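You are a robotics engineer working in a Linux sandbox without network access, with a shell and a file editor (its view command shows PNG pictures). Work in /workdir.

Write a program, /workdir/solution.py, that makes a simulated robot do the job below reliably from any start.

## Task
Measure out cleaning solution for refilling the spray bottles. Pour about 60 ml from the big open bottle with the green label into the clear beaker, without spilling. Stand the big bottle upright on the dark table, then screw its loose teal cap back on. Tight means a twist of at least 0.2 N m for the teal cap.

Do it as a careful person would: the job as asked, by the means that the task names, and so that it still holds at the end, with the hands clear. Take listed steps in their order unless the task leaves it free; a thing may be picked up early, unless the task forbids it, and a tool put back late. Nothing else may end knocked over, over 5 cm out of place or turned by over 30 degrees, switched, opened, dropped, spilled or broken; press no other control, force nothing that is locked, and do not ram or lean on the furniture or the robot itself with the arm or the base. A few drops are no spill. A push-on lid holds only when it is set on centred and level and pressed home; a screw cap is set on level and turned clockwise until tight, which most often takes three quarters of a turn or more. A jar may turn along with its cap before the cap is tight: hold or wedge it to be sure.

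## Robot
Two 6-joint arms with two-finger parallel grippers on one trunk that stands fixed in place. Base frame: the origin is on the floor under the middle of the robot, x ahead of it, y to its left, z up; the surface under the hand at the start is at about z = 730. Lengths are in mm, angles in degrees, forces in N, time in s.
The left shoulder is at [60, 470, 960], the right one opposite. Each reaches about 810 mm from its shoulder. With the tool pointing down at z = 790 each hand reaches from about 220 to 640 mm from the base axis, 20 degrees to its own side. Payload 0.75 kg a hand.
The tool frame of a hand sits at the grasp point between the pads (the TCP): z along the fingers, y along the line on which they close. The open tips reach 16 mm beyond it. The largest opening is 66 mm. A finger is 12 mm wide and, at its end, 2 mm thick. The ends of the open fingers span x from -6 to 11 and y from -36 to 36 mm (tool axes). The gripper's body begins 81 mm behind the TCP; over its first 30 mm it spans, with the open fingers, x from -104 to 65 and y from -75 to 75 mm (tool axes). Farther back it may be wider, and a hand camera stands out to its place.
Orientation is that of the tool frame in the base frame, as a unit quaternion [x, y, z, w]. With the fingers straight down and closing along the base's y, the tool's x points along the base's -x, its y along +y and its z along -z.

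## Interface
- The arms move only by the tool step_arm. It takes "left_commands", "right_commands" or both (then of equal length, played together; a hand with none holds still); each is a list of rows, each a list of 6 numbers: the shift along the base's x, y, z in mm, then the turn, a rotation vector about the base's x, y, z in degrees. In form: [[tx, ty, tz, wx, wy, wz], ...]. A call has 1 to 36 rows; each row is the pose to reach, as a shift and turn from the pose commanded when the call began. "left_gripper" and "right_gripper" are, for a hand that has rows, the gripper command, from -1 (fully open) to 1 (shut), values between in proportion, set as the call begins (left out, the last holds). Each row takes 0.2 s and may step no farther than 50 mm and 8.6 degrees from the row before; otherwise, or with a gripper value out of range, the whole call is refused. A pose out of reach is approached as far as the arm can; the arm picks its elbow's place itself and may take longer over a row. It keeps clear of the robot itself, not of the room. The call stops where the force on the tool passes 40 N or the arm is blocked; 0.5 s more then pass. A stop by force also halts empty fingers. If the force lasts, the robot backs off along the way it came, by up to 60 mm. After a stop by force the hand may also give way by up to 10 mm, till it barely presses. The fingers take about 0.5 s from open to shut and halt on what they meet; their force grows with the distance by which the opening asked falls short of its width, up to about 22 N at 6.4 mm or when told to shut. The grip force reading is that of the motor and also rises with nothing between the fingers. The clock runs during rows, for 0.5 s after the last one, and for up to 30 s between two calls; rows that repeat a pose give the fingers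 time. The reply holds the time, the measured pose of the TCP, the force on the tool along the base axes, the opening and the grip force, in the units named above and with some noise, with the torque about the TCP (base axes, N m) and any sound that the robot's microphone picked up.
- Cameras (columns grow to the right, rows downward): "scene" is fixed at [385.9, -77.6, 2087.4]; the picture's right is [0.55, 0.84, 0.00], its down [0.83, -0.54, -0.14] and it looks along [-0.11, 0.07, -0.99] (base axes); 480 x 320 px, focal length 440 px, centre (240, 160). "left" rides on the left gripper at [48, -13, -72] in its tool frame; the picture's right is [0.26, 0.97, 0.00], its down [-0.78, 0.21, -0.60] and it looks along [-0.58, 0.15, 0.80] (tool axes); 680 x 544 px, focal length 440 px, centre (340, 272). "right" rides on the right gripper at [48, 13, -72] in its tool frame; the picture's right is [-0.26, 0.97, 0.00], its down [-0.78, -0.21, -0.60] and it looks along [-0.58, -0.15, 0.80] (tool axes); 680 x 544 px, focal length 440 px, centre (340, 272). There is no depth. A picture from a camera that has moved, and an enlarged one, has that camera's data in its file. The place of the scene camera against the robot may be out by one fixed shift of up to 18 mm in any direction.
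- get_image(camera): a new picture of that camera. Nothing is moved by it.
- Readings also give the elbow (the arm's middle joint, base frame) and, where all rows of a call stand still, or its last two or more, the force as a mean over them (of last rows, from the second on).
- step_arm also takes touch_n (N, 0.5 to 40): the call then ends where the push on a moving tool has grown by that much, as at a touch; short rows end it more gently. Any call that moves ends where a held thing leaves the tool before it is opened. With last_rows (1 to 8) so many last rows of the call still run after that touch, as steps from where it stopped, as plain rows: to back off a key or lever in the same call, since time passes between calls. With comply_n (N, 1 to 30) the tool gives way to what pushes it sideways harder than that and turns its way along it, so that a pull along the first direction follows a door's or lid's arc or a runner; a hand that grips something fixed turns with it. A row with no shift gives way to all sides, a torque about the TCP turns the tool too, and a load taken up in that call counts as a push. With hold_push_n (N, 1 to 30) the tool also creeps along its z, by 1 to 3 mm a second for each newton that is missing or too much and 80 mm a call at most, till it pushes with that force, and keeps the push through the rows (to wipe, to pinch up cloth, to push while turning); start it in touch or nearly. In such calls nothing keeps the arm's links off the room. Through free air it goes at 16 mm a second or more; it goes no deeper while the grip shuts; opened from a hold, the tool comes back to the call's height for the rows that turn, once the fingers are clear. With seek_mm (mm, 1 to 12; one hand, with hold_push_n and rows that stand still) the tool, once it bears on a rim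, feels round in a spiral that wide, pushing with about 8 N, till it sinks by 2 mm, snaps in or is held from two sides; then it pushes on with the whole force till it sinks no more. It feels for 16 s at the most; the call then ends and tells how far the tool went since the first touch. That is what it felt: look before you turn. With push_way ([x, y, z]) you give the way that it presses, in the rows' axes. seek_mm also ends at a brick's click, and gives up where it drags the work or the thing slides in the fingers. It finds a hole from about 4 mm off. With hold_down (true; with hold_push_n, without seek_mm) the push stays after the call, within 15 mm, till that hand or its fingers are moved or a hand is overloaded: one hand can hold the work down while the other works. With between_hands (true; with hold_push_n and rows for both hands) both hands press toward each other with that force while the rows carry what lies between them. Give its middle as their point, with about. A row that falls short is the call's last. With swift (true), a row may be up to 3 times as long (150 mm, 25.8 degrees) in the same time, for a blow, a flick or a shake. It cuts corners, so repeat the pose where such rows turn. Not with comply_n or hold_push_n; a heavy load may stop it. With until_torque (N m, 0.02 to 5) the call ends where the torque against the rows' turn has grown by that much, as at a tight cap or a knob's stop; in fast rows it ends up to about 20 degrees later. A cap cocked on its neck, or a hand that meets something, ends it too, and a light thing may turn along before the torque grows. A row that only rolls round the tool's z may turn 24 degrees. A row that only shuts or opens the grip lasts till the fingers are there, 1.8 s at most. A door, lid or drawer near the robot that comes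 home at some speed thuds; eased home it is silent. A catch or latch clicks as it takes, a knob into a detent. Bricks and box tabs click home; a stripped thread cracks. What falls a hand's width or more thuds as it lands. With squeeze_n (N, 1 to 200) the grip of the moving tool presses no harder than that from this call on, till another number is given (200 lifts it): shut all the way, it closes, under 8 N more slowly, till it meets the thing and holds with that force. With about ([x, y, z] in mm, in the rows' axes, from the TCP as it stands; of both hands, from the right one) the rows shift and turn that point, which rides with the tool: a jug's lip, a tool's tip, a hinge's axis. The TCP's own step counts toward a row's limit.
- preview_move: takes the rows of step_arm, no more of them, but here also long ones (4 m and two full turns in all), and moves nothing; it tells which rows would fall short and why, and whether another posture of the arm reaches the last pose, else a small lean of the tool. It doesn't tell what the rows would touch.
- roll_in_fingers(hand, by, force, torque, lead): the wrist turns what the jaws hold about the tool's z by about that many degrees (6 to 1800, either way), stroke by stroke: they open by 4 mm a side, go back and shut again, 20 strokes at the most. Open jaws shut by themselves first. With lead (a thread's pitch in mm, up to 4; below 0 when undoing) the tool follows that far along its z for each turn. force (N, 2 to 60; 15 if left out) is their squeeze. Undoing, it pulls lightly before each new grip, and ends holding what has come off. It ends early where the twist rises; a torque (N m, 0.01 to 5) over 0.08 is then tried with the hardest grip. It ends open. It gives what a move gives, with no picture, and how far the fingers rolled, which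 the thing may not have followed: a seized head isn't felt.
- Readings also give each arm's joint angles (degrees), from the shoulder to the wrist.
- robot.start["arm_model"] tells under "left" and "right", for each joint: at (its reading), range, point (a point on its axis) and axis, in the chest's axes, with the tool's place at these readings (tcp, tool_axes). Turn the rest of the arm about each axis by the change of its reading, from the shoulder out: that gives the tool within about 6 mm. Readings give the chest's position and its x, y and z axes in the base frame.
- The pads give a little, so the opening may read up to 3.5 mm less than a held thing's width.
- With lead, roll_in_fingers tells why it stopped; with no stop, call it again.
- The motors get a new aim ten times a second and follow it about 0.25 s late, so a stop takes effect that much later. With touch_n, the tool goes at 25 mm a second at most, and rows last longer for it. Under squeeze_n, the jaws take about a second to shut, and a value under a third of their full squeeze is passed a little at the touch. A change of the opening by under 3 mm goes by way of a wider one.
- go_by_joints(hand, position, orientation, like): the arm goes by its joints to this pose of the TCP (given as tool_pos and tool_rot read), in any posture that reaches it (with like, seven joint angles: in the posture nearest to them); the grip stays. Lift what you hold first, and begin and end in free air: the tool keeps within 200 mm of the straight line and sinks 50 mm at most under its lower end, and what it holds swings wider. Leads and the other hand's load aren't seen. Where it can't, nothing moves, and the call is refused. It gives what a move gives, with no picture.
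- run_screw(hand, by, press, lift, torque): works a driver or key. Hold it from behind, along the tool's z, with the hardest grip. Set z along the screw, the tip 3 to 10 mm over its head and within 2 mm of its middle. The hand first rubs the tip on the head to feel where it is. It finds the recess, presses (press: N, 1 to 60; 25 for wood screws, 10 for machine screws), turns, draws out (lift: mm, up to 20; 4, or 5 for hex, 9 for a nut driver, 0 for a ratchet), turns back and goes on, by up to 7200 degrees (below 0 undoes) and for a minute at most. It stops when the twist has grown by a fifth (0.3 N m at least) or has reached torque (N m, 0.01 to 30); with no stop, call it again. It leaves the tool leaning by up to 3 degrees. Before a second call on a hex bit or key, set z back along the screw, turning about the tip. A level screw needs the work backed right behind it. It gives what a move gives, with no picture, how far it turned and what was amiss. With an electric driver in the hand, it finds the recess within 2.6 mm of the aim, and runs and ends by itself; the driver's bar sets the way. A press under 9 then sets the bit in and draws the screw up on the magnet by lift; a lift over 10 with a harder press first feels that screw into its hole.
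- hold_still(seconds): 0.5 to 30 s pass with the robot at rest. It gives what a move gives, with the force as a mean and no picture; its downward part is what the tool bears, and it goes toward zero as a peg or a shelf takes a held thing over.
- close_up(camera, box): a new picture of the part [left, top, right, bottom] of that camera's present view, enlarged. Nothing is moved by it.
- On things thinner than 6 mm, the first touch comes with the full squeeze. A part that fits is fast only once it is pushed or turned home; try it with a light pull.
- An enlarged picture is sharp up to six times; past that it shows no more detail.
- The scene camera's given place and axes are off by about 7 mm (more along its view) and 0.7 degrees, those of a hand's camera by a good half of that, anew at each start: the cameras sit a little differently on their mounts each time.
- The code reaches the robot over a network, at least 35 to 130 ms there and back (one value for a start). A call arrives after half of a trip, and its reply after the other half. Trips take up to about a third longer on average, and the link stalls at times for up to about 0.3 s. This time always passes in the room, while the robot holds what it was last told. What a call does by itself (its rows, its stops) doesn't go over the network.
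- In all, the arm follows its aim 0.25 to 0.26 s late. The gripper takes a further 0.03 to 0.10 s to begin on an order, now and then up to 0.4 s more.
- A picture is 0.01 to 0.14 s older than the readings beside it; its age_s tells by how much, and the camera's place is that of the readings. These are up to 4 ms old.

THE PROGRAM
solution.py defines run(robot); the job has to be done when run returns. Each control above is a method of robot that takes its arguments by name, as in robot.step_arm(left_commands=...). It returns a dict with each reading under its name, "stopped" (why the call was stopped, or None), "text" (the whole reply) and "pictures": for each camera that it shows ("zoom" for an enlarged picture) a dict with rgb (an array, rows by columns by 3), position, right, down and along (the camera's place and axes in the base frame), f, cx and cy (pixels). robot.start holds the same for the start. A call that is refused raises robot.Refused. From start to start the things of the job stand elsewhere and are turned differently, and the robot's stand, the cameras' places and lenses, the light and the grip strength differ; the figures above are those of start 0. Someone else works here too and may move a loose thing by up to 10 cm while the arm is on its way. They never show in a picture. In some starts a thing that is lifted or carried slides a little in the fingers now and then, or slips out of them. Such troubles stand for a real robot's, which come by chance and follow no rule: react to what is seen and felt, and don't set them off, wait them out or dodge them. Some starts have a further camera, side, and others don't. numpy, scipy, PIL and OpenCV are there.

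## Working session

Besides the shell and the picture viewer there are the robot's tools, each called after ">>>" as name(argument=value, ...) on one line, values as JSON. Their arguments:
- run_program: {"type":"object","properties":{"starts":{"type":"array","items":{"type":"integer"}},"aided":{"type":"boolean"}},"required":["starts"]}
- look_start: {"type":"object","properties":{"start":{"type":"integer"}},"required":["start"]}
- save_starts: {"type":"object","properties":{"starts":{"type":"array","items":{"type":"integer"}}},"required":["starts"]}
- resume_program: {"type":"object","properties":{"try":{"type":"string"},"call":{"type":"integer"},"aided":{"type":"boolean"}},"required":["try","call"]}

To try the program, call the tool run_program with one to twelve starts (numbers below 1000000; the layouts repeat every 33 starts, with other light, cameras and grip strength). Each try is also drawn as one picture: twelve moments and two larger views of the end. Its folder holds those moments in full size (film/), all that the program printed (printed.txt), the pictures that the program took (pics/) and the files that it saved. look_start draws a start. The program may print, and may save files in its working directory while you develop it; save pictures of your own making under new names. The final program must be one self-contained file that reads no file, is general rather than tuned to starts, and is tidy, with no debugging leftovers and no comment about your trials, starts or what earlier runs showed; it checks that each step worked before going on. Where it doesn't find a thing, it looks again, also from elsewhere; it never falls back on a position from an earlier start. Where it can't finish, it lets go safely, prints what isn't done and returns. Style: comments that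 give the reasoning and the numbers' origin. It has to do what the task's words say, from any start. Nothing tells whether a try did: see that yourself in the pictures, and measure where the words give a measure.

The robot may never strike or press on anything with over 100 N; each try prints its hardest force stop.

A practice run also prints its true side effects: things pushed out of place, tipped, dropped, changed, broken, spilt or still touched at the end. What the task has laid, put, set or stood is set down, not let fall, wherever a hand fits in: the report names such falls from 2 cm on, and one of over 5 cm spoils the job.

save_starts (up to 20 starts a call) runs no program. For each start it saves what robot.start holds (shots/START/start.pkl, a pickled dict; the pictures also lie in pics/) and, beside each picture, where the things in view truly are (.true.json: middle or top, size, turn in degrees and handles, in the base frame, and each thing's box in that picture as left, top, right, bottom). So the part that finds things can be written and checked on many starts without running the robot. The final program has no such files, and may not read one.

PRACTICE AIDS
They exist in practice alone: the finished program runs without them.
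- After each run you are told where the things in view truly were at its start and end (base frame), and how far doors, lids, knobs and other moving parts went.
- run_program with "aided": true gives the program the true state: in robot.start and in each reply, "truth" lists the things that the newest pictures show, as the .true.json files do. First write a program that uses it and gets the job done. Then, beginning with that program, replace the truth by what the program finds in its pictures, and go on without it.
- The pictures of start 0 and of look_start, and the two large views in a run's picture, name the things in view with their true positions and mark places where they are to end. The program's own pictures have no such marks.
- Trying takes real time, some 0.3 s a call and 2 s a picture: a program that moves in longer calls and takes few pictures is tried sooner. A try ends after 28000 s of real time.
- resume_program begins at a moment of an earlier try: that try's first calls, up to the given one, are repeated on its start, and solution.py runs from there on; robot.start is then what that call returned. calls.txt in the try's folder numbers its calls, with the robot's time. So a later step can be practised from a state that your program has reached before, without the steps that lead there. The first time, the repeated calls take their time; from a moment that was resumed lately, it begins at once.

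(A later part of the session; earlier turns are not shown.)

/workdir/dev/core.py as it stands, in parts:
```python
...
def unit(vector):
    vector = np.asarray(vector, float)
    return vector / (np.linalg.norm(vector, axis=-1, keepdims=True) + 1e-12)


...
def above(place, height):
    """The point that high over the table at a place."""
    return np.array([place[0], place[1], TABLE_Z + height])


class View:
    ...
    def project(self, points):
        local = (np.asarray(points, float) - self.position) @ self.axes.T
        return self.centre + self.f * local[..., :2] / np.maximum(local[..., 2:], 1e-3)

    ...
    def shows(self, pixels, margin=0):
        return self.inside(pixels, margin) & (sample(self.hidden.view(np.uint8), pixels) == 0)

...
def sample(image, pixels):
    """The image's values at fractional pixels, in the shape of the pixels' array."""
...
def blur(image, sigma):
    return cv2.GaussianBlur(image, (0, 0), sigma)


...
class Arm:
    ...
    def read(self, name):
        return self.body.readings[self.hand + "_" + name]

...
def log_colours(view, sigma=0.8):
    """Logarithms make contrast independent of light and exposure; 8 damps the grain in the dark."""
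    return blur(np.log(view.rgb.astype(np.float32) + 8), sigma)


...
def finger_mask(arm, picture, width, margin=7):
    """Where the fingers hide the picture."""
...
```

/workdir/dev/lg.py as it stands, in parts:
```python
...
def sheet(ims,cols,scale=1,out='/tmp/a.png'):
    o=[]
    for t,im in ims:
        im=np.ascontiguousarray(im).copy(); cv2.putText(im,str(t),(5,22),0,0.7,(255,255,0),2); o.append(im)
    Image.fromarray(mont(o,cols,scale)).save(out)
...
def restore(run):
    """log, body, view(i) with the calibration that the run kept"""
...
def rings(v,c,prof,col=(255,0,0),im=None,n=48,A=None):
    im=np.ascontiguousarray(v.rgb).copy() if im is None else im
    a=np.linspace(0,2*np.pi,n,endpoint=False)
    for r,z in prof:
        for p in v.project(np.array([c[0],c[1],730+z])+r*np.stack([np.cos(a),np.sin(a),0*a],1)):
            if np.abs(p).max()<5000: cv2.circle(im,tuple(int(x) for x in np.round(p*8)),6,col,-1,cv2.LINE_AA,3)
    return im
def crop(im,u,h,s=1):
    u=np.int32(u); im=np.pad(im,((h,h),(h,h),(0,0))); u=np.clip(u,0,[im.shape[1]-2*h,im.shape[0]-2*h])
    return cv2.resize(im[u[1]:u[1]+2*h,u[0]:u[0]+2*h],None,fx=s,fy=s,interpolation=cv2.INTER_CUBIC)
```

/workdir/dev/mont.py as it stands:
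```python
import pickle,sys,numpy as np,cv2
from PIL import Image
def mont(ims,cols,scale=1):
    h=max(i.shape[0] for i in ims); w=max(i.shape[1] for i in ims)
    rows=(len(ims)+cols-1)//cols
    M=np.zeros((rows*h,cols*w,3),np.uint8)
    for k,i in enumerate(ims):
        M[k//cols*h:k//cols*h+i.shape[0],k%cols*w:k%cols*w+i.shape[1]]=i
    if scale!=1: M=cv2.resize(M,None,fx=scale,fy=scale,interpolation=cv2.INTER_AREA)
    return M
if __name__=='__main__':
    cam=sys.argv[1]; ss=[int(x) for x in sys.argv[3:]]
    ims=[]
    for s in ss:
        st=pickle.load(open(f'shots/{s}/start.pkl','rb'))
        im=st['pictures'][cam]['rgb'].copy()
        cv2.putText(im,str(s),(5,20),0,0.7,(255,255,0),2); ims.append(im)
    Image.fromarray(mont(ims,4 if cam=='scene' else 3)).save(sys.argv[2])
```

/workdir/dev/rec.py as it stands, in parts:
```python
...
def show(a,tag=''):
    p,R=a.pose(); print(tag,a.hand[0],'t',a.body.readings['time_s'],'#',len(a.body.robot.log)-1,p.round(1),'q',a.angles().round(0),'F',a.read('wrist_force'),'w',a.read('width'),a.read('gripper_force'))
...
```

```bash
cd /workdir && cat src/30_calibration.py src/40_survey.py src/50_finding.py
```

```text
# ---------------------------------------------------------------- edges

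def log_colours(view, sigma=0.8):
    """Logarithms make contrast independent of light and exposure; 8 damps the grain in the dark."""
    return blur(np.log(view.rgb.astype(np.float32) + 8), sigma)


def line_points(view, first, last, count):
    """Pixels along a straight edge in space, and their normals."""
    pixels = view.project(first + (last - first) * np.linspace(0.1, 0.9, count)[:, None])
    along = unit(pixels[-1] - pixels[0])
    return pixels, np.tile([-along[1], along[0]], (count, 1))


def steps_across(image, pixels, normals, reach, spacing=0.5):
    """The offsets, and at each the image's step over 2 px along the normals."""
    offsets = np.arange(-reach, reach + 0.01, spacing)
    places = pixels[:, None] + offsets[:, None] * normals[:, None]
    return offsets, sample(image, places + normals[:, None]) - sample(image, places - normals[:, None])


# ---------------------------------------------------------------- the fingers in their own camera

TIP_Z = 16.0               # given: the tips reach this far beyond the TCP
TIP_X = 3.7                # their middle lies this far to the camera's side of it (measured)


def finger_edges(width):
    """The straight edges that outline the fingers in the hand's camera (tool frame), as
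    triangulated from pictures at three openings: the tip, the inner side and the back."""
    edges = []
    for side in (-1, 1):
        tip = np.array([TIP_X, side * width / 2, TIP_Z])
        edges += [(tip + [4.9, 0, 0], tip - [4.9, 0, 0]),
                  (tip - [4.9, 0, 0], tip + [-19.5, side * 4.1, -40]),
                  (tip + [4.9, side * 2.6, 0], tip + [11.9, side * 18.1, -35])]
    return edges


def finger_mask(arm, picture, width, margin=7):
    """Where the fingers hide the picture."""
    view = View(picture, arm.camera_place, arm.camera_axes)
    mask = np.zeros(view.rgb.shape[:2], np.uint8)
    edges = finger_edges(width)
    for tip, inner, back in (edges[:3], edges[3:]):
        corners = [view.project(np.array(edge)) for edge in (inner, back)]
        outline = [pixel for first, last in corners for pixel in (first, first + 10 * (last - first))]
        cv2.fillConvexPoly(mask, cv2.convexHull(np.int32(outline + [view.project(tip[0])])), 1)
    return cv2.distanceTransform(1 - mask, cv2.DIST_L2, 3) < margin * view.f / 440


def find_finger_edges(arm, pictures, width):
    """Pixels on each finger edge. The fingers stay put while the background changes, so their
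    edges add up over the pictures."""
    image = blur(np.mean([np.log(p["rgb"].astype(np.float32).mean(2) + 8) for p in pictures], 0), 1.0)
    edges = finger_edges(width)

    def outline(place):
        view = View(pictures[0], place, arm.camera_axes)
        pixels, normals = map(np.concatenate, zip(*[line_points(view, *edge, 12) for edge in edges]))
        middles = view.project([[0, -width / 2 - 8, -5], [0, width / 2 + 8, -5]]).repeat(36, 0)
        return pixels, normals * np.sign(((pixels - middles) * normals).sum(1))[:, None], view.inside(pixels, 4)

    place = arm.camera_place
    for reach, spacing in ((9, 1.5), (1.5, 0.5)):      # the mount is off by about 4 mm
        smooth = blur(image, 1.5 * spacing)
        shifts = np.mgrid[(slice(-reach, reach + 0.01, spacing),) * 3].reshape(3, -1).T
        pixels, normals, seen = outline(place)
        # Over so few millimetres the pixels move in proportion.
        motion = np.stack([outline(place + axis)[0] - outline(place - axis)[0] for axis in np.eye(3)]) / 2
        places = (pixels + np.einsum("sa,apc->spc", shifts, motion))[:, seen]
        steps = sample(smooth, places + 2 * normals[seen]) - sample(smooth, places - 2 * normals[seen])
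        place = place + shifts[np.clip(steps, 0, 0.4).sum(1).argmax()]
    pixels, normals, seen = outline(place)
    offsets, steps = steps_across(image, pixels, normals, 4, 0.2)
    found = pixels + offsets[steps.argmax(1)][:, None] * normals
    good = seen & (steps.max(1) > 0.05)
    return [(edge, found[k * 12:k * 12 + 12][good[k * 12:k * 12 + 12]]) for k, edge in enumerate(edges)]


# ---------------------------------------------------------------- the table seen from above

PLAN_CORNER = np.array([130.0, -700.0])    # the plan covers what the arms can reach of the table
PLAN_MM = 1.5                              # a pixel's size; its rows run along x, its columns along y
PLAN_SHAPE = (560, 940)


def plan_pixels(points):
    return (np.asarray(points, float)[..., 1::-1] - PLAN_CORNER[::-1]) / PLAN_MM


def plan_points(pixels, z=TABLE_Z):
    flat = PLAN_CORNER + np.asarray(pixels, float)[..., ::-1] * PLAN_MM
    return np.concatenate([flat, np.full_like(flat[..., :1], z)], -1)


def to_plan(view, image, z=TABLE_Z):
    """The image laid on the level plane at height z, and where the view shows that plane."""
    camera = np.array([[view.f, 0, view.centre[0]], [0, view.f, view.centre[1]], [0, 0, 1]])
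    origin = np.append(PLAN_CORNER, z) - view.position
    mapping = camera @ view.axes @ np.column_stack([[0, PLAN_MM, 0], [PLAN_MM, 0, 0], origin])
    flags = cv2.INTER_LINEAR | cv2.WARP_INVERSE_MAP
    plan = cv2.warpPerspective(image, mapping, PLAN_SHAPE[::-1], flags=flags, borderMode=cv2.BORDER_REPLICATE)
    usable = (view.steep & ~view.hidden).astype(np.float32)
    return plan, cv2.warpPerspective(usable, mapping, PLAN_SHAPE[::-1], flags=flags) > 0.99


def masked_blur(image, mask, sigma):
    mask = mask.astype(np.float32)
    return blur(image * mask, sigma) / (blur(mask, sigma) + 1e-6)


def marbling(view):
    """The table's pattern of 3 to 15 mm at even contrast, and where it shows. Contrast over 5 %
    comes from things or glare, which differ from view to view."""
    grey, seen = to_plan(view, blur(view.rgb.astype(np.float32).sum(2), 0.6))
    grey = np.log(grey + 10)
    pattern = masked_blur(grey, seen, 1.0) - masked_blur(grey, seen, 4.0)
    contrast = np.sqrt(masked_blur(pattern ** 2, seen, 5.0))
    seen &= contrast < 0.05
    return (np.clip(pattern / (contrast + 0.002), -2.5, 2.5) * seen).astype(np.float32), seen


def match_marbling(view, table, reach_mm, half=16):
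    """Pairs of a pixel in the view and the pixel of the table's plan that shows the same spot."""
    pattern, seen = marbling(view)
    reach = int(reach_mm / PLAN_MM)
    padded = np.pad(table, reach)
    pairs = []
    for row in range(half, PLAN_SHAPE[0] - half, half):
        for column in range(half, PLAN_SHAPE[1] - half, half):
            patch = np.s_[row - half:row + half + 1, column - half:column + half + 1]
            if seen[patch].mean() < 0.8 or np.count_nonzero(table[patch]) < 2 * half ** 2:
                continue
            window = padded[row - half:row + half + 2 * reach + 1, column - half:column + half + 2 * reach + 1]
            likeness = cv2.matchTemplate(window, pattern[patch], cv2.TM_CCORR) / (pattern[patch] ** 2).sum()
            j, i = np.unravel_index(likeness.argmax(), likeness.shape)
            if likeness[j, i] > 0.35 and 0 < min(i, j) and max(i, j) < 2 * reach:
                fine = [(a - c) / (2 * (a - 2 * b + c) - 1e-9)        # the top of a parabola
                        for a, b, c in (likeness[j, i - 1:i + 2], likeness[j - 1:j + 2, i])]
                pairs.append([column, row, column + i - reach + fine[0], row + j - reach + fine[1]])
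    pairs = np.array(pairs).reshape(-1, 4)
    if len(pairs) >= 12:
        _, agree = cv2.findHomography(pairs[:, :2], pairs[:, 2:], cv2.RANSAC, 1.5)
        if agree is not None and agree.sum() >= 12:
            pairs = pairs[agree.ravel() > 0]
            return view.project(plan_points(pairs[:, :2])), pairs[:, 2:]
    return np.zeros((0, 2)), np.zeros((0, 2))


def calibrate(body, tiles, shots):
    """Find the errors of the joints' readings and of the three cameras' places.

    The readings are off by up to 6 degrees, mostly as a fixed offset in each joint. The hands'
    cameras see the same marbling as the scene camera (tiles), so the offsets are those that make
    all views (shots: arm, readings, picture) agree; the fingers tie each camera to its tool."""
    scene = body.scene
    patterns = [marbling(body.scene_view(tile)) for tile in tiles]
    table = (sum(p for p, _ in patterns) / np.maximum(sum(s.astype(int) for _, s in patterns), 1)).astype(np.float32)
    arms = list(body.arms.values())
    mounts = [(arm.camera_place, arm.camera_axes) for arm in arms]
    fingers = [find_finger_edges(arm, [s[2] for s in shots if s[0] is arm], arm.read("width")) for arm in arms]
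    # The stated sizes of the errors (mm, degrees): scene camera; each arm's joints, camera and base.
    spread = np.array([15] * 3 + [0.7] * 3 + ([1.5, 1, 1, 3, 3, 3] + [4] * 3 + [0.4] * 3 + [1.5] * 3) * 2)

    def apply(errors):
        body.scene = View(scene.picture, scene.position + errors[:3], scene.axes @ turn(errors[3:6]))
        for arm, (place, axes), own in zip(arms, mounts, errors[6:].reshape(2, 15)):
            arm.offsets[JOINTS], arm.base_shift = own[:6], own[12:]
            arm.camera_place, arm.camera_axes = place + own[6:9], axes @ turn(own[9:12])

    def misfit(errors, matches):
        apply(errors)
        parts = [errors / spread]
        for (arm, angles, picture), (pixels, scene_pixels) in zip(shots, matches):
            # One picture's matches share its small unmodelled error, so many count for little more than few.
            weight = min(1.0, 5 / np.sqrt(len(pixels) + 1))
            spots = body.scene.on_plane(scene_pixels, TABLE_Z)
            parts.append(weight * (arm.view(picture, angles).project(spots) - pixels).ravel())
        for arm, edges in zip(arms, fingers):
            view = View(body.robot.start["pictures"][arm.hand], arm.camera_place, arm.camera_axes)
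            for edge, pixels in edges:
                ends, normals = line_points(view, *edge, 2)
                parts.append((pixels - ends[0]) @ normals[0])
        return np.concatenate(parts)

    errors = np.zeros(len(spread))
    for reach in (66, 12):         # at first 6 degrees and the scene camera's shift may add up
        fitted, matches = body.scene, []
        for arm, angles, picture in shots:
            view = arm.view(picture, angles)
            # The table's plan was drawn with the scene camera as given: shift the view into that frame.
            middle = fitted.on_plane(fitted.centre, TABLE_Z)
            view = View(picture, scene.on_plane(scene.centre, TABLE_Z) + (view.position - middle), view.axes)
            view.hidden = finger_mask(arm, picture, arm.read("width"))
            pixels, spots = match_marbling(view, table, reach)
            matches.append((pixels, scene.project(plan_points(spots))))
        errors = least_squares(misfit, errors, args=(matches,), loss="soft_l1", x_scale=spread, max_nfev=30).x
        apply(errors)
    for arm in arms:
        misses = [np.median(np.linalg.norm(
            arm.view(picture, angles).project(body.scene.on_plane(spots, TABLE_Z)) - pixels, axis=1))
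            for (own, angles, picture), (pixels, spots) in zip(shots, matches) if own is arm and len(pixels)]
        if np.count_nonzero(np.array(misses) < 2) < 3:       # a good fit leaves about half a pixel
            apply(np.zeros(len(spread)))
            raise Failure("the %s hand's views don't agree with the scene camera's" % arm.hand)
    return errors, matches, misfit(errors, matches)


# ---------------------------------------------------------------- looking over the table

# x, y, z, yaw and pitch of the left tool (the right one's are mirrored). Together they show every
# spot in reach from three sides or more, and move all joints. The tips stay 200 mm over the table.
LOOKOUTS = [(380, 380, 1000, 35, 100), (380, 330, 1080, -20, 95), (330, 300, 1050, -90, 105),
            (470, 250, 990, -80, 95), (380, 130, 1010, -10, 92), (420, 200, 1020, -150, 100),
            (400, 120, 950, -40, 80), (330, 120, 950, -110, 115)]


def park(arm):
    """Fingers down in front of the shoulder, where the arm hides little and is in no one's way."""
    arm.jump(arm.solve(np.array([300, arm.shoulder[1], 1100]), tool_axes(0, 90), OVERHAND * [0, 1, 1, 1, 1, 1, 1]))


def scene_tiles(body):
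    """The scene camera's whole view in nine close-ups, three times as sharp."""
    height, width = body.scene.rgb.shape[:2]
    return [body.close_up("scene", np.array([i, j, i + 1, j + 1]) * ([width / 3, height / 3] * 2))
            for i in range(3) for j in range(3)]


def tour(arm, lookouts):
    """Shots (arm, readings, picture) from the lookouts."""
    side, shots = np.sign(arm.shoulder[1]), []
    for x, y, z, yaw, pitch in lookouts:
        angles = arm.solve(np.array([x, side * y, z]), tool_axes(side * yaw, pitch), OVERHAND)
        if angles is not None:
            arm.jump(angles)
            arm.call("hold_still", seconds=0.5)
            picture = arm.look().picture
            shots.append((arm, arm.angles(picture), picture))
    park(arm)
    return shots


def shot_view(arm, angles, picture):
    view = arm.view(picture, angles)
    view.hidden = finger_mask(arm, picture, arm.read("width"))
    return view
# ---------------------------------------------------------------- finding the things

PLAN_GRID = plan_points(np.mgrid[:PLAN_SHAPE[0], :PLAN_SHAPE[1]][::-1].transpose(1, 2, 0))
IN_REACH = (PLAN_GRID[..., 0] > PLATE_X) & (np.hypot(PLAN_GRID[..., 0], PLAN_GRID[..., 1]) < 790) & (abs(PLAN_GRID[..., 1]) < 530)


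def teal(colours):
    """The cap has 1.5 to 4 times as much green as red, the table 0.85 times."""
    red, green, blue = np.moveaxis(colours, -1, 0)
    return (green > red + 0.2) & (blue > red + 0.1) & (blue < green + 0.1)


def greenness(colours):
    """0.1 on the table and on clear or white things, 0.4 on the solution, more on the label. A warm
    or cold cast leaves it alone."""
    return 2 * colours[..., 1] - colours[..., 0] - colours[..., 2]


class Survey:
    """What a set of views shows. Glare, shadows and what stands in front differ from view to view,
    so a thing is where all views, laid on the plane at its height, agree."""

    def __init__(self, views):
        self.views, self.colours, self.tables = [], [], []
        for view in views:
            colours = log_colours(view)
            plan, seen = to_plan(view, colours)
            # The table is brown, dark, and most of what is in reach.
            brown = plan[seen & IN_REACH & (plan[..., 0] > plan[..., 2] + 0.2) & (plan[..., 1] < np.log(150))]
            if len(brown) > 2000:
                self.views.append(view)
                self.colours.append(colours)
                self.tables.append(np.median(brown, 0))

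    def vote(self, masks, height):
        """For each spot at this height: in how many views the mask is set, and how many show it."""
        votes, count = np.zeros(PLAN_SHAPE, np.float32), np.zeros(PLAN_SHAPE, np.float32)
        for view, mask in zip(self.views, masks):
            plan, seen = to_plan(view, mask.astype(np.float32), TABLE_Z + height)
            votes += plan * seen
            count += seen
        return votes, count

    def share(self, masks, height):
        """The share of the views in which the mask is set; one view alone can't make it more than half."""
        votes, count = self.vote(masks, height)
        return votes / np.maximum(count, 2)

    def blob(self, masks, heights, radius, allowed):
        """The place that the masks fill out to this radius and not far beyond, with a score up to 1."""
        share = np.min([self.share(masks, height) for height in heights], 0)
        full = (share > 0.7).astype(np.float32)
        beyond = (2.5 ** 2 * disc_mean(full, 2.5 * radius) - 1.7 ** 2 * disc_mean(full, 1.7 * radius)) / (2.5 ** 2 - 1.7 ** 2)
        return peak(disc_mean(share, radius) - 3 * beyond, allowed)

    def bottle(self, allowed):
        masks = [greenness(colours - table) > 0.17 for colours, table in zip(self.colours, self.tables)]
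        return self.blob(masks, (15, 65), 29, allowed)

    def cap(self, allowed):
        return self.blob([teal(colours) for colours in self.colours], (4, 14), 11, allowed)

    def beaker(self, allowed):
        """Clear as it is, it shows as two rings: its rim and its foot."""
        score = 0
        for radius, height in (BEAKER.rings[0], BEAKER.rings[-1]):
            field, count = np.zeros(PLAN_SHAPE, np.complex64), np.zeros(PLAN_SHAPE, np.float32)
            for view, colours in zip(self.views, self.colours):
                plan, seen = to_plan(view, colours.mean(2), TABLE_Z + height)
                slope = cv2.Sobel(plan, -1, 1, 0) + 1j * cv2.Sobel(plan, -1, 0, 1)
                # Squaring makes dark-to-light and light-to-dark edges alike; the marbling stays under 0.3.
                field += seen * slope ** 2 / (np.abs(slope) ** 2 + 0.3 ** 2)
                count += seen
            field /= np.maximum(count, 2)
            rows, columns = np.mgrid[-28:29, -28:29]
            ring = np.exp(-(np.hypot(rows, columns) - radius / PLAN_MM) ** 2 / 2)
            ring = ring * np.exp(2j * np.arctan2(rows, columns)) / ring.sum()
            score = score + np.sqrt(np.maximum(
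                cv2.filter2D(field.real, -1, ring.real) + cv2.filter2D(field.imag, -1, ring.imag), 0)) / 2
        return peak(score ** 2, allowed)

    def ground(self):
        """Where the table is, and how high things stand on it (at most: only outlines are known)."""
        masks = []
        for colours, table in zip(self.colours, self.tables):
            change = colours - table
            light = change.mean(2)
            other = (light > 0.35) | (np.abs(change - light[..., None]).max(2) > 0.13)
            masks.append(cv2.morphologyEx(other.astype(np.uint8), cv2.MORPH_CLOSE, np.ones((7, 7), np.uint8)))
        votes, count = self.vote(masks, 0)
        bare = ((votes < 0.4 * count) & (count >= 2) & (PLAN_GRID[..., 0] > PLATE_X)).astype(np.uint8)
        bare = cv2.morphologyEx(bare, cv2.MORPH_OPEN, np.ones((21, 21), np.uint8))
        _, labels, sizes, _ = cv2.connectedComponentsWithStats(bare)
        table = np.zeros(PLAN_SHAPE, np.uint8)
        if len(sizes) > 1:
            largest = (labels == 1 + sizes[1:, cv2.CC_STAT_AREA].argmax()).astype(np.uint8)
            cv2.fillConvexPoly(table, cv2.convexHull(cv2.findNonZero(largest)), 1)
        table = cv2.erode(table, np.ones((11, 11), np.uint8)) > 0
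        standing = np.minimum(self.share(masks, 10), self.share(masks, 35)) > 0.7
        standing = cv2.morphologyEx((standing & table).astype(np.uint8), cv2.MORPH_OPEN, np.ones((7, 7), np.uint8))
        return table, standing > 0


def disc_mean(plan, radius):
    disc = cv2.getStructuringElement(cv2.MORPH_ELLIPSE, (2 * int(radius / PLAN_MM) + 1,) * 2).astype(np.float32)
    return cv2.filter2D(plan, -1, disc / disc.sum())


def peak(score, allowed):
    score = np.where(allowed, score, -1)
    row, column = np.unravel_index(score.argmax(), score.shape)
    return plan_points([column, row]), float(score[row, column])


def near(place, radius):
    return np.linalg.norm(PLAN_GRID[..., :2] - place[:2], axis=-1) < radius
```

```bash
cd /workdir && cat dev/build.py dev/rec.py dev/lg.py dev/sv.py dev/e3.py dev/e4.py dev/e6.py dev/m.py
```

```text
import glob,sys
src=''.join(open(f).read() for f in sorted(glob.glob('/workdir/src/*.py')))
open('/workdir/dev/core.py','w').write(src)
if len(sys.argv)>1:
    src+='\n'+open('/workdir/dev/rec.py').read()+'\n'+open('/workdir/dev/'+sys.argv[1]).read()
open('/workdir/solution.py','w').write(src)
compile(src,'solution.py','exec')
# ---- development only
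import pickle as _pk, traceback as _tb
np.set_printoptions(suppress=True,linewidth=200,precision=2)
class Rec:
    def __init__(s,r): s.r=r; s.start=r.start; s.Refused=r.Refused; s.log=[('start',{},r.start)]
    def __getattr__(s,n):
        f=getattr(s.r,n)
        def g(**k):
            o=f(**k); s.log.append((n,k,o)); return o
        return g
KEEP={}
def run(robot):
    r=Rec(robot)
    try: go(r)
    except Exception: _tb.print_exc(file=__import__('sys').stdout)
    finally:
        _pk.dump(r.log,open('log.pkl','wb')); _pk.dump(KEEP,open('keep.pkl','wb'))
def show(a,tag=''):
    p,R=a.pose(); print(tag,a.hand[0],'t',a.body.readings['time_s'],'#',len(a.body.robot.log)-1,p.round(1),'q',a.angles().round(0),'F',a.read('wrist_force'),'w',a.read('width'),a.read('gripper_force'))
def truth(r,name):
    for n,k,o in r.log[::-1]:
        for t in o.get('truth',[]) or []:
            if t['name']==name: return t
def survey_cached(b):
    import hashlib,os
    r=b.robot; key='/workdir/dev/cache_'+str(int(r.start['pictures']['scene']['position'][0]*10))+'_'+str(int(r.start['pictures']['scene']['position'][1]*10))+'.pkl'
    L,R=b.arms['left'],b.arms['right']
    shots=[(a,a.angles(),r.start['pictures'][a.hand]) for a in(L,R)]
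    def park(a): a.jump(a.solve(np.array([300,a.shoulder[1],1100]),tool_axes(0,90),OVERHAND*[0,1,1,1,1,1,1]))
    for a in(L,R): park(a)
    if os.path.exists(key):
        b.scene.position,b.scene.axes,A=_pk.load(open(key,'rb'))
        for a,x in zip(b.arms.values(),A): a.offsets,a.camera_place,a.camera_axes=x
        return
    tiles=[b.close_up('scene',[i*160,j*106,i*160+160,j*106+107]) for i in range(3) for j in range(3)]
    for a,s in((L,1),(R,-1)):
        for x,y,z,yaw,pitch in((380,330,1050,-30,100),(450,200,1000,-90,105),(400,100,1030,-10,105),(380,200,1000,-130,95),(420,130,960,-50,75)):
            a.jump(a.solve(np.array([x,s*y,z]),tool_axes(s*yaw,pitch),OVERHAND)); a.call('hold_still',seconds=0.5); p=a.look().picture; shots.append((a,a.angles(p),p))
        park(a)
    calibrate(b,tiles,shots)
    x=(b.scene.position,b.scene.axes,[(a.offsets,a.camera_place,a.camera_axes) for a in b.arms.values()])
    KEEP['cal']=x
    try: _pk.dump(x,open(key,'wb'))
    except Exception as e: print('no cache',e, key)
import pickle,sys,numpy as np,cv2,glob
from PIL import Image
from mont import mont
np.set_printoptions(suppress=True,linewidth=200,precision=2)
def load(run):
    d=glob.glob(f'/workdir/runs/{run}*')[0] if '/' not in run else run
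    return pickle.load(open(d+'/log.pkl','rb'))
def pics(L): return [(i,k.get('camera'),n,list(o['pictures'].values())[0]) for i,(n,k,o) in enumerate(L) if n in('get_image','close_up')]
def state(L,i):
    s={}
    for n,k,o in L[:i+1]: s.update(o)
    return s
def sheet(ims,cols,scale=1,out='/tmp/a.png'):
    o=[]
    for t,im in ims:
        im=np.ascontiguousarray(im).copy(); cv2.putText(im,str(t),(5,22),0,0.7,(255,255,0),2); o.append(im)
    Image.fromarray(mont(o,cols,scale)).save(out)
if __name__=='__main__':
    L=load(sys.argv[1]); P=pics(L)
    if len(sys.argv)==2: print(' '.join(f"{i}{c[0]}{'z' if n=='close_up' else ''}" for i,c,n,p in P))
    else:
        D={i:p for i,c,n,p in P}
        sheet([(i,D[int(i)]['rgb']) for i in sys.argv[4:]],int(sys.argv[2]),float(sys.argv[3]))
def restore(run):
    """log, body, view(i) with the calibration that the run kept"""
    import core
    d=glob.glob(f'/workdir/runs/{run}*')[0]; L=load(d); K=pickle.load(open(d+'/keep.pkl','rb'))
    class R: start=L[0][2]
    b=core.Body(R)
    b.scene.position,b.scene.axes,A=K['cal']
    for a,x in zip(b.arms.values(),A): a.offsets,a.camera_place,a.camera_axes=x
    def view(i):
        b.readings=state(L,i); n,k,o=L[i]; p=list(o['pictures'].values())[0]
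        return b.scene_view(p) if k['camera']=='scene' else b.arms[k['camera']].view(p)
    return L,b,view
def rings(v,c,prof,col=(255,0,0),im=None,n=48,A=None):
    im=np.ascontiguousarray(v.rgb).copy() if im is None else im
    a=np.linspace(0,2*np.pi,n,endpoint=False)
    for r,z in prof:
        for p in v.project(np.array([c[0],c[1],730+z])+r*np.stack([np.cos(a),np.sin(a),0*a],1)):
            if np.abs(p).max()<5000: cv2.circle(im,tuple(int(x) for x in np.round(p*8)),6,col,-1,cv2.LINE_AA,3)
    return im
def crop(im,u,h,s=1):
    u=np.int32(u); im=np.pad(im,((h,h),(h,h),(0,0))); u=np.clip(u,0,[im.shape[1]-2*h,im.shape[0]-2*h])
    return cv2.resize(im[u[1]:u[1]+2*h,u[0]:u[0]+2*h],None,fx=s,fy=s,interpolation=cv2.INTER_CUBIC)
from fit2 import *
import json
RUNS=[33,36,37,39,42,44,48,52,54,59,60]
def getcal(b): return (b.scene.position,b.scene.axes,[(a.offsets,a.camera_place,a.camera_axes,a.base_shift) for a in b.arms.values()])
def setcal(b,x):
    b.scene.position,b.scene.axes,A=x
    for a,y in zip(b.arms.values(),A): a.offsets,a.camera_place,a.camera_axes,a.base_shift=y
def survey(s):
    run=f'012_start{s}'; L,b,tiles,shots=data(run); f=f'/workdir/runs/{run}/cal.pkl'
    if not os.path.exists(f):
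        t=time.time(); e,m,r=calibrate(b,tiles,shots); pickle.dump(getcal(b),open(f,'wb')); print(s,int(time.time()-t),[len(x[0]) for x in m],e[:3],e[18:21],e[33:36])
    setcal(b,pickle.load(open(f,'rb')))
    T={}
    for n,k,o in L:
        for t in o.get('truth',[]) or []: T[t['name']]=t
    return b,[b.scene_view(t) for t in tiles]+[shot_view(*x) for x in shots],T
if __name__=='__main__':
    for s in RUNS[int(sys.argv[1])::2]: survey(s)
def go(r):
    b=Body(r); L,R=b.arms['left'],b.arms['right']
    B=np.array(truth(r,'solution bottle')['centre']);K=np.array(truth(r,'lab beaker')['centre'])
    survey_cached(b); KEEP['cal']=(b.scene.position,b.scene.axes,[(a.offsets,a.camera_place,a.camera_axes) for a in b.arms.values()])
    def jump(a,p,ax,like): a.jump(a.solve(np.array(p,float),ax,like))
    def top(p,half=40):
        u=b.scene.project(p); u=np.clip(u,[half*1.5,half],[480-half*1.5,320-half]); b.close_up('scene',[u[0]-half*1.5,u[1]-half,u[0]+half*1.5,u[1]+half])
    P=18
    yaw=bearing(B-L.shoulder); ax=tool_axes(yaw,P); G=above(B,63)+8*heading(yaw)
    jump(L,above(B,250)-80*heading(yaw),ax,SIDEWAYS)
    L.move(G-75*heading(yaw),ax,within=1.5); L.look(); show(L)
    L.move(G-45*heading(yaw),ax,step=6,within=1); L.look(); show(L); top(G)
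    L.move(G,ax,step=3); L.look(); show(L); print(G,truth(r,'solution bottle'))
    L.set_grip(1); L.look(); show(L); print(truth(r,'solution bottle'))
    p,A=L.pose(); foot=A.T@(above(B,0)-p); axis=A.T@UP
    L.move(G+[0,0,130],ax,step=12); L.look()
    py=bearing(K-L.shoulder); A0=tool_axes(py,P)
    oy=bearing(K-R.shoulder); jump(R,above(K,150)-290*heading(oy),tool_axes(oy,50),OVERHAND); show(R); R.look()
    def pour_pose(t,h):
        A=A0@turn([0,0,t]); a=A@axis; d=unit(-UP-a*(-UP@a))
        if t<5: d=A[:,1]*0
        lip=A@(foot+axis*155.5)+9.5*d
        return above(K,h)-8*heading(py-90)-lip,A
    for s in(1,-1): print(s,(A0@turn([0,0,s*60])@axis)@heading(py-90))
    L.move(*pour_pose(0,280),step=15); show(L)
    L.follow([pour_pose(t,np.interp(t,[0,30,50,70],[280,235,185,152])) for t in np.arange(3,72.1,3)]); show(L)
    def obs(tag):
        v=R.look(); u=v.project(above(K,75)); b.close_up('right',[u[0]-120,max(0,u[1]-96),u[0]+120,max(0,u[1]-96)+192]); show(L,tag); t=truth(r,'solution bottle'); print('   ',t['centre'],t['tilt'],round(np.degrees(np.arccos((L.pose()[1]@axis)[2])),1),[ (k,v) for k,v in truth(r,'lab beaker').items() if k not in('box','size','name')],repr(b.readings['text'][-150:]) if 'sound' in b.readings['text'] else '')
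    obs('72'); L.look(); top(L.pose()[0])
    def roll(d,hold): 
        c=L.command.copy(); c[6]+=d; L.send([c],hold=hold)
    for t in np.arange(74,88.1,2):
        roll(-2,3); obs(str(t))
    L.look(); top(L.pose()[0])
    for k in range(4): L.call('hold_still',seconds=2); obs('wait')
    roll(8,0); roll(8,2); obs('back')
    L.follow([pour_pose(t,np.interp(t,[0,30,50,70],[280,235,185,152])) for t in np.arange(70,-1,-5)]); obs('back')
    S=np.array([400,-60]); yaw=bearing(above(S,0)-L.shoulder); ax=tool_axes(yaw,P)
    L.move(above(S,125)-ax@foot,ax,step=15); L.move(above(S,15)-ax@foot,ax,step=15,within=1); show(L); L.look(); print(truth(r,'solution bottle'))
    for h in(8,4,0,-3,-6):
        L.move(above(S,h)-ax@foot,ax,step=3); L.look(); show(L,str(h)); print(truth(r,'solution bottle'))
    L.set_grip(-1); L.look(); show(L); print(truth(r,'solution bottle'))
    L.move(L.pose()[0]-60*heading(yaw),ax,step=4); L.look(); show(L); print(truth(r,'solution bottle'))
    obs('end')
def go(r):
    b=Body(r); L,R=b.arms['left'],b.arms['right']
    B=np.array(truth(r,'solution bottle')['centre']);C=np.array(truth(r,'teal cap')['centre'])
    survey_cached(b); KEEP['cal']=(b.scene.position,b.scene.axes,[(a.offsets,a.camera_place,a.camera_axes) for a in b.arms.values()])
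    def jump(a,p,ax,like): a.jump(a.solve(np.array(p,float),ax,like))
    def top(p,half=27):
        u=b.scene.project(p); u=np.clip(u,[half*1.5,half],[480-half*1.5,320-half]); b.close_up('scene',[u[0]-half*1.5,u[1]-half,u[0]+half*1.5,u[1]+half])
    def tc(tag=''):
        t=truth(r,'teal cap'); u=truth(r,'solution bottle'); p,A=R.pose()
        print(tag,'#',len(r.log)-1,p.round(1),'q7 %.0f'%R.angles()[6],'F',R.read('wrist_force'),'T',R.read('torque'),'w',R.read('width'),'cap',t['centre'],t['yaw'],t['tilt'],'B',u['centre'],u['yaw'],u['tilt'],[l for l in b.readings['text'].split('\n') if 'sound' in l or 'heard' in l])
    yaw=bearing(B-L.shoulder); ax=tool_axes(yaw,8); G=above(B,78)+8*heading(yaw)
    jump(L,above(B,250)-80*heading(yaw),ax,SIDEWAYS)
    L.move(G-75*heading(yaw),ax,within=1.5); L.look()
    L.move(G-45*heading(yaw),ax,step=6,within=1); L.look(); show(L)
    L.move(G,ax,step=3); L.set_grip(1); L.look(); show(L); top(above(B,155)); B=np.array(truth(r,'solution bottle')['centre']); print(B)
    A=tool_axes(90,90); top(above(C,15))
    jump(R,above(C,200),A,OVERHAND); R.look()
    R.move(above(C,80),A,within=1); R.look(); tc()
    R.move(above(C,50),A,step=5,within=1); R.look(); tc()
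    R.move(above(C,21),A,step=3,within=1); R.look(); tc()
    R.set_grip(1); R.look(); tc('shut')
    R.move(above(C,60),A,step=5); R.look(); tc()
    R.move(above(C,230),A); R.move(above(B,230),A); R.look(); tc()
    def roll(d,hold=1,**k): 
        c=R.command.copy(); c[6]+=d; return R.send([c],hold=hold,**k)
    roll(170-R.angles()[6]); R.look(); tc('wound')
    A=R.pose()[1]; A=tool_axes(bearing(A[:,1])-90,90)
    R.move(above(B,190),A,step=5,within=0.7); R.look(); L.look(); tc()
    for h in(182,178,175,172,169,166):
        R.move(above(B,h),A,step=2); R.look(); tc(str(h))
    L.look()
    for k in range(13):
        try: roll(-26,until_torque=0.3)
        except Failure as e: print(e); R.look(); tc('stop'); break
        R.look(); tc('turn')
    L.look()
def go(r):
    b=Body(r)
    for a in b.arms.values(): park(a)
    r.get_image(camera='scene')
    tiles=scene_tiles(b)
    shots=[s for a in b.arms.values() for s in tour(a,LOOKOUTS)]
    print(len(shots))
import sys,numpy as np,cv2
from PIL import Image
from mont import mont
# usage: m.py out cols scale files...
ims=[]
for f in sys.argv[4:]:
    im=np.array(Image.open(f).convert('RGB')); cv2.putText(im,f.split('/')[-1][:-4],(5,20),0,0.6,(255,255,0),2); ims.append(im)
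Image.fromarray(mont(ims,int(sys.argv[2]),float(sys.argv[3]))).save(sys.argv[1])
```

View /workdir/start0/pics/000_scene.png

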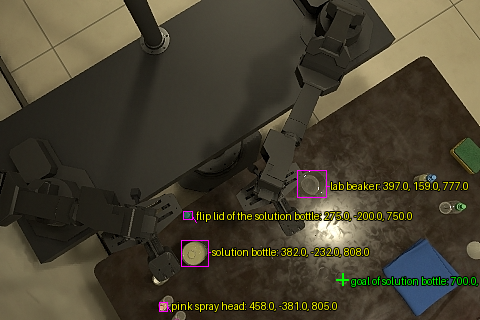

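```bash
cd /workdir && python3 dev/lg.py 010_start22; python3 dev/lg.py 007_start12; python3 dev/lg.py 010_start22 4 0.6 5 7 14 20 25 31 36 38 44 46 50 56 2>&1 | tail -2
```

```text
5l 7l 10l 11sz 12sz 14r 20r 25r 29r 31r 33r 36r 38r 44r 45l 47r 49r 51r 53r 55r 57r 58l 60r 62r 64r 66r 68r 70r 72r 74r 76r 78r 80r 82r 84r 85l
5sz 6sz 7sz 8sz 9sz 10sz 11sz 12sz 13sz 16l 19l 22l 25l 28l 31l 35l 36lz 38l 39lz 41l 42lz 45r 48r 51r 54r 57r 60r 64r 65rz 67r 68rz 70r 71rz 76r 85r 86rz 87rz 88rz 95r 96rz 97rz 98rz 105r 106rz 107rz 108rz 121r 122rz 129r 130rz 137r 138rz 145r 146rz 153r 154rz 162l 169l
              ~^^^^^^^^
KeyError: 46
```

```bash
cd /workdir && python3 dev/lg.py 010_start22 4 0.65 5 7 14 20 25 31 36 38 44 45 49 58 2>&1 | tail -2
```

```text
(no output)
```

View /tmp/a.png

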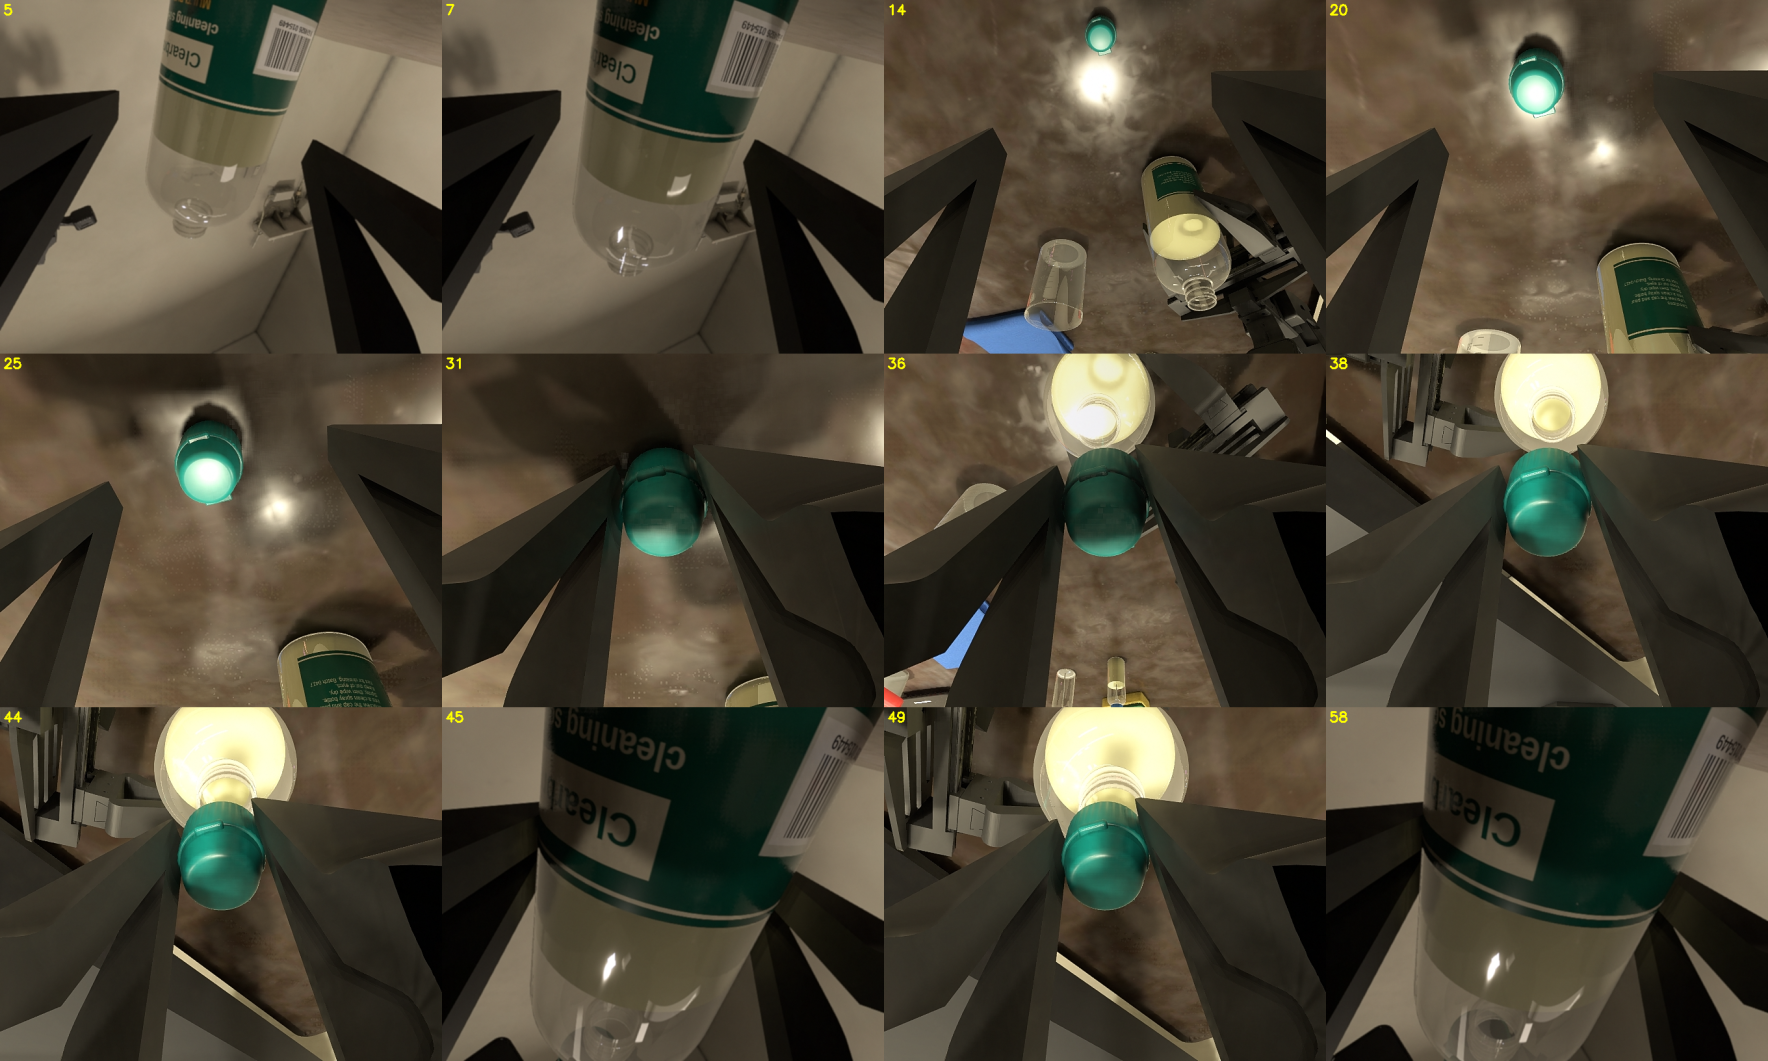

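```bash
cd /workdir && cat > src/15_things.py <<'EOF'


# ---------------------------------------------------------------- the things of the job

PLATE_X, PLATE_TOP = 185.0, 860.0          # the front edge of the plate that carries the arms (measured)


class Shape:
    """A round thing, as convex parts whose outlines show. A part lists (radius, height) from the
    thing's foot up, as measured in close-ups; a single pair is a ring."""

    def __init__(self, name, *parts):
        self.name, self.parts = name, [np.array(part, float) for part in parts]
        self.radius, self.height = np.vstack(self.parts).max(0)

    def outline(self, view, foot, axes, count=120):
        """Points in space, evenly spread over each part's outline in this view, and their normals there."""
        angles = np.linspace(0, 2 * np.pi, 90, endpoint=False)
        points, normals = [], []
        for part in self.parts:
            mesh = foot + np.vstack([np.column_stack([r * np.cos(angles), r * np.sin(angles), 0 * angles + z])
                                     for r, z in part]) @ axes.T
            hull = cv2.convexHull(view.project(mesh).astype(np.float32), returnPoints=False).ravel()
            corners = mesh[np.append(hull, hull[0])]
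            lengths = np.append(0, np.linalg.norm(np.diff(corners, axis=0), axis=1).cumsum())
            here, next_ = (np.column_stack([np.interp(np.linspace(0, lengths[-1] - 0.2, count) + ahead, lengths, row)
                                            for row in corners.T]) for ahead in (0, 0.2))
            points.append(here)
            normals.append(unit(view.project(next_) - view.project(here)) @ [[0, -1], [1, 0]])
        return np.vstack(points), np.vstack(normals)


BOTTLE = Shape("bottle", [(30, 0), (32, 3), (32, 116), (31, 122), (29, 127), (25, 132), (20, 136), (15, 138)])
NECK = Shape("bottle's neck", [(10.7, 155.5)])
BEAKER = Shape("beaker", [(33.5, 1), (35, 95)], [(33.5, 1)], [(35, 95)])
CAP = Shape("cap", [(13, 0), (13, 15), (10, 24)])
EOF
cat > src/55_outline.py <<'EOF'


# ---------------------------------------------------------------- fitting outlines

def edge_field(view, shape):
    """Each pixel's edge as a vector of twice its angle, so that dark-to-light and light-to-dark count
    alike, and of length up to 1, so that a faint edge of glass counts nearly as much as a shadow's."""
    image = log_colours(view, 1.0)
    if shape is CAP:               # its colour tells it from its shadow and from the fingers
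        image = np.clip(image[..., 1:2] - image[..., :1], 0, 0.5)
    slope = np.atleast_3d(cv2.Sobel(image, -1, 1, 0) + 1j * cv2.Sobel(image, -1, 0, 1)) / 8
    power = (np.abs(slope) ** 2).sum(2)
    grain = 0.05 ** 2 if shape is CAP else max(6 * np.median(power), 0.015 ** 2)
    field = (slope ** 2).sum(2) / (power + grain) * ~view.hidden
    return np.dstack([field.real, field.imag]).astype(np.float32)


def fit_outline(views, shape, foot, reach, axes=np.eye(3)):
    """Shift the shape, by up to reach (three lengths along its axes), till its outline lies on edges
    in all views. Returns its foot, and the share of its outline that edges bear out."""
    fields = [edge_field(view, shape) for view in views]
    reach = np.array(reach, float)
    while True:
        spacing = reach.max() / 6
        shifts = np.stack(np.meshgrid(*[spacing * np.arange(-n, n + 1) for n in np.ceil(reach / spacing - 0.01)]), -1)
        shifts = shifts.reshape(-1, 3) @ axes.T
        score, count, last = np.zeros(len(shifts)), 0, spacing < 0.25
        for view, field in zip(views, fields):
            points, normals = shape.outline(view, foot, axes)
            seen = view.shows(view.project(points), 2)
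            if seen.any():
                points, (across, down) = points[seen], normals[seen].T
                size = view.f / np.median((points - view.position) @ view.axes[2])      # pixels a millimetre
                edges = sample(blur(field, np.clip(0.5 * spacing * size, 0.7, 12)), view.project(points + shifts[:, None]))
                score += edges[..., 0] @ (across ** 2 - down ** 2) + edges[..., 1] @ (2 * across * down)
                count += len(points)
        foot = foot + shifts[score.argmax()]
        if last:
            return foot, score.max() / max(count, 30)
        reach = np.minimum(reach, 2 * spacing)
EOF
python3 - <<'EOF'
import re
s=open('/workdir/src/50_finding.py').read()
s=s.replace("for radius, height in (BEAKER.rings[0], BEAKER.rings[-1]):","for radius, height in BEAKER.parts[0]:")
open('/workdir/src/50_finding.py','w').write(s)
EOF
python3 dev/build.py && cat >> dev/lg.py <<'EOF'
def draw(v,shape,foot,axes=np.eye(3),im=None,col=(255,0,0)):
    im=np.ascontiguousarray(v.rgb).copy() if im is None else im
    for p in v.project(shape.outline(v,foot,axes,60)[0]):
        if np.abs(p).max()<5000: cv2.circle(im,tuple(int(x) for x in np.round(p*8)),7,col,-1,cv2.LINE_AA,3)
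    return im
EOF
cat > dev/t.py <<'EOF'
from lg import *
from core import *
import time
L,b,view0=restore('010_start22')
def view(i):
    v=view0(i); c=L[i][1]['camera']
    if c!='scene': v.hidden=finger_mask(b.arms[c],v.picture,b.arms[c].read('width'))
    return v
T={t['name']:t for t in L[0][2]['truth']}
for n,k,o in L[:14]:
    for t in o.get('truth',[]) or []: T[t['name']]=t
B=above(T['solution bottle']['centre'],0); C=above(T['teal cap']['centre'],0); print(B,C)
R=b.arms['right']; print('q7 axis in tool',R.model_axes.T@R.joint_axes[6],R.model_axes.T@(R.points[6]-R.model_tcp))
ims=[]
for i,sh,f,re in [(5,BOTTLE,B,(12,12,0)),(7,BOTTLE,B,(12,12,0)),(11,BOTTLE,B,(12,12,0)),(14,BOTTLE,B,(12,12,0)),(36,NECK,B,(8,8,0)),(38,NECK,B,(8,8,0)),(12,CAP,C,(12,12,0)),(14,CAP,C,(12,12,0)),(20,CAP,C,(12,12,0)),(25,CAP,C,(12,12,0)),(29,CAP,C,(12,12,0)),(31,CAP,C,(12,12,0))]:
    v=view(i); t=time.time(); p,s=fit_outline([v],sh,f,re); print(i,sh.name,p-f,round(s,2),round(time.time()-t,2))
    im=draw(v,sh,p)
    if sh is not BOTTLE: im=crop(im,v.project(p+[0,0,sh.height*(1 if sh is NECK else .5)]),100,2)
    else: im=cv2.resize(im,(500,400))
    ims.append((i,im))
sheet(ims,4,0.9)
EOF
python3 dev/t.py
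```

```text
[359. -31. 730.] [ 391. -200.  730.]
q7 axis in tool [0. 0. 1.] [ -0.03  -0.07 -95.01]
5 bottle [1.56 6.67 0.  ] 0.65 0.21
7 bottle [2.   5.78 0.  ] 0.56 0.09
11 bottle [2.44 1.56 0.  ] 0.91 0.03
14 bottle [2.   2.67 0.  ] 0.65 0.08
36 bottle's neck [ 3.85 -1.04  0.  ] 0.47 0.08
38 bottle's neck [5.78 0.59 0.  ] 0.56 0.08
12 cap [4.67 0.89 0.  ] 0.74 0.02
14 cap [4.89 0.89 0.  ] 0.78 0.04
20 cap [4.22 1.11 0.  ] 0.73 0.03
25 cap [4.22 1.56 0.  ] 0.74 0.04
29 cap [4.   1.33 0.  ] 0.69 0.04
31 cap [-0.22  2.67  0.  ] 0.65 0.04
```

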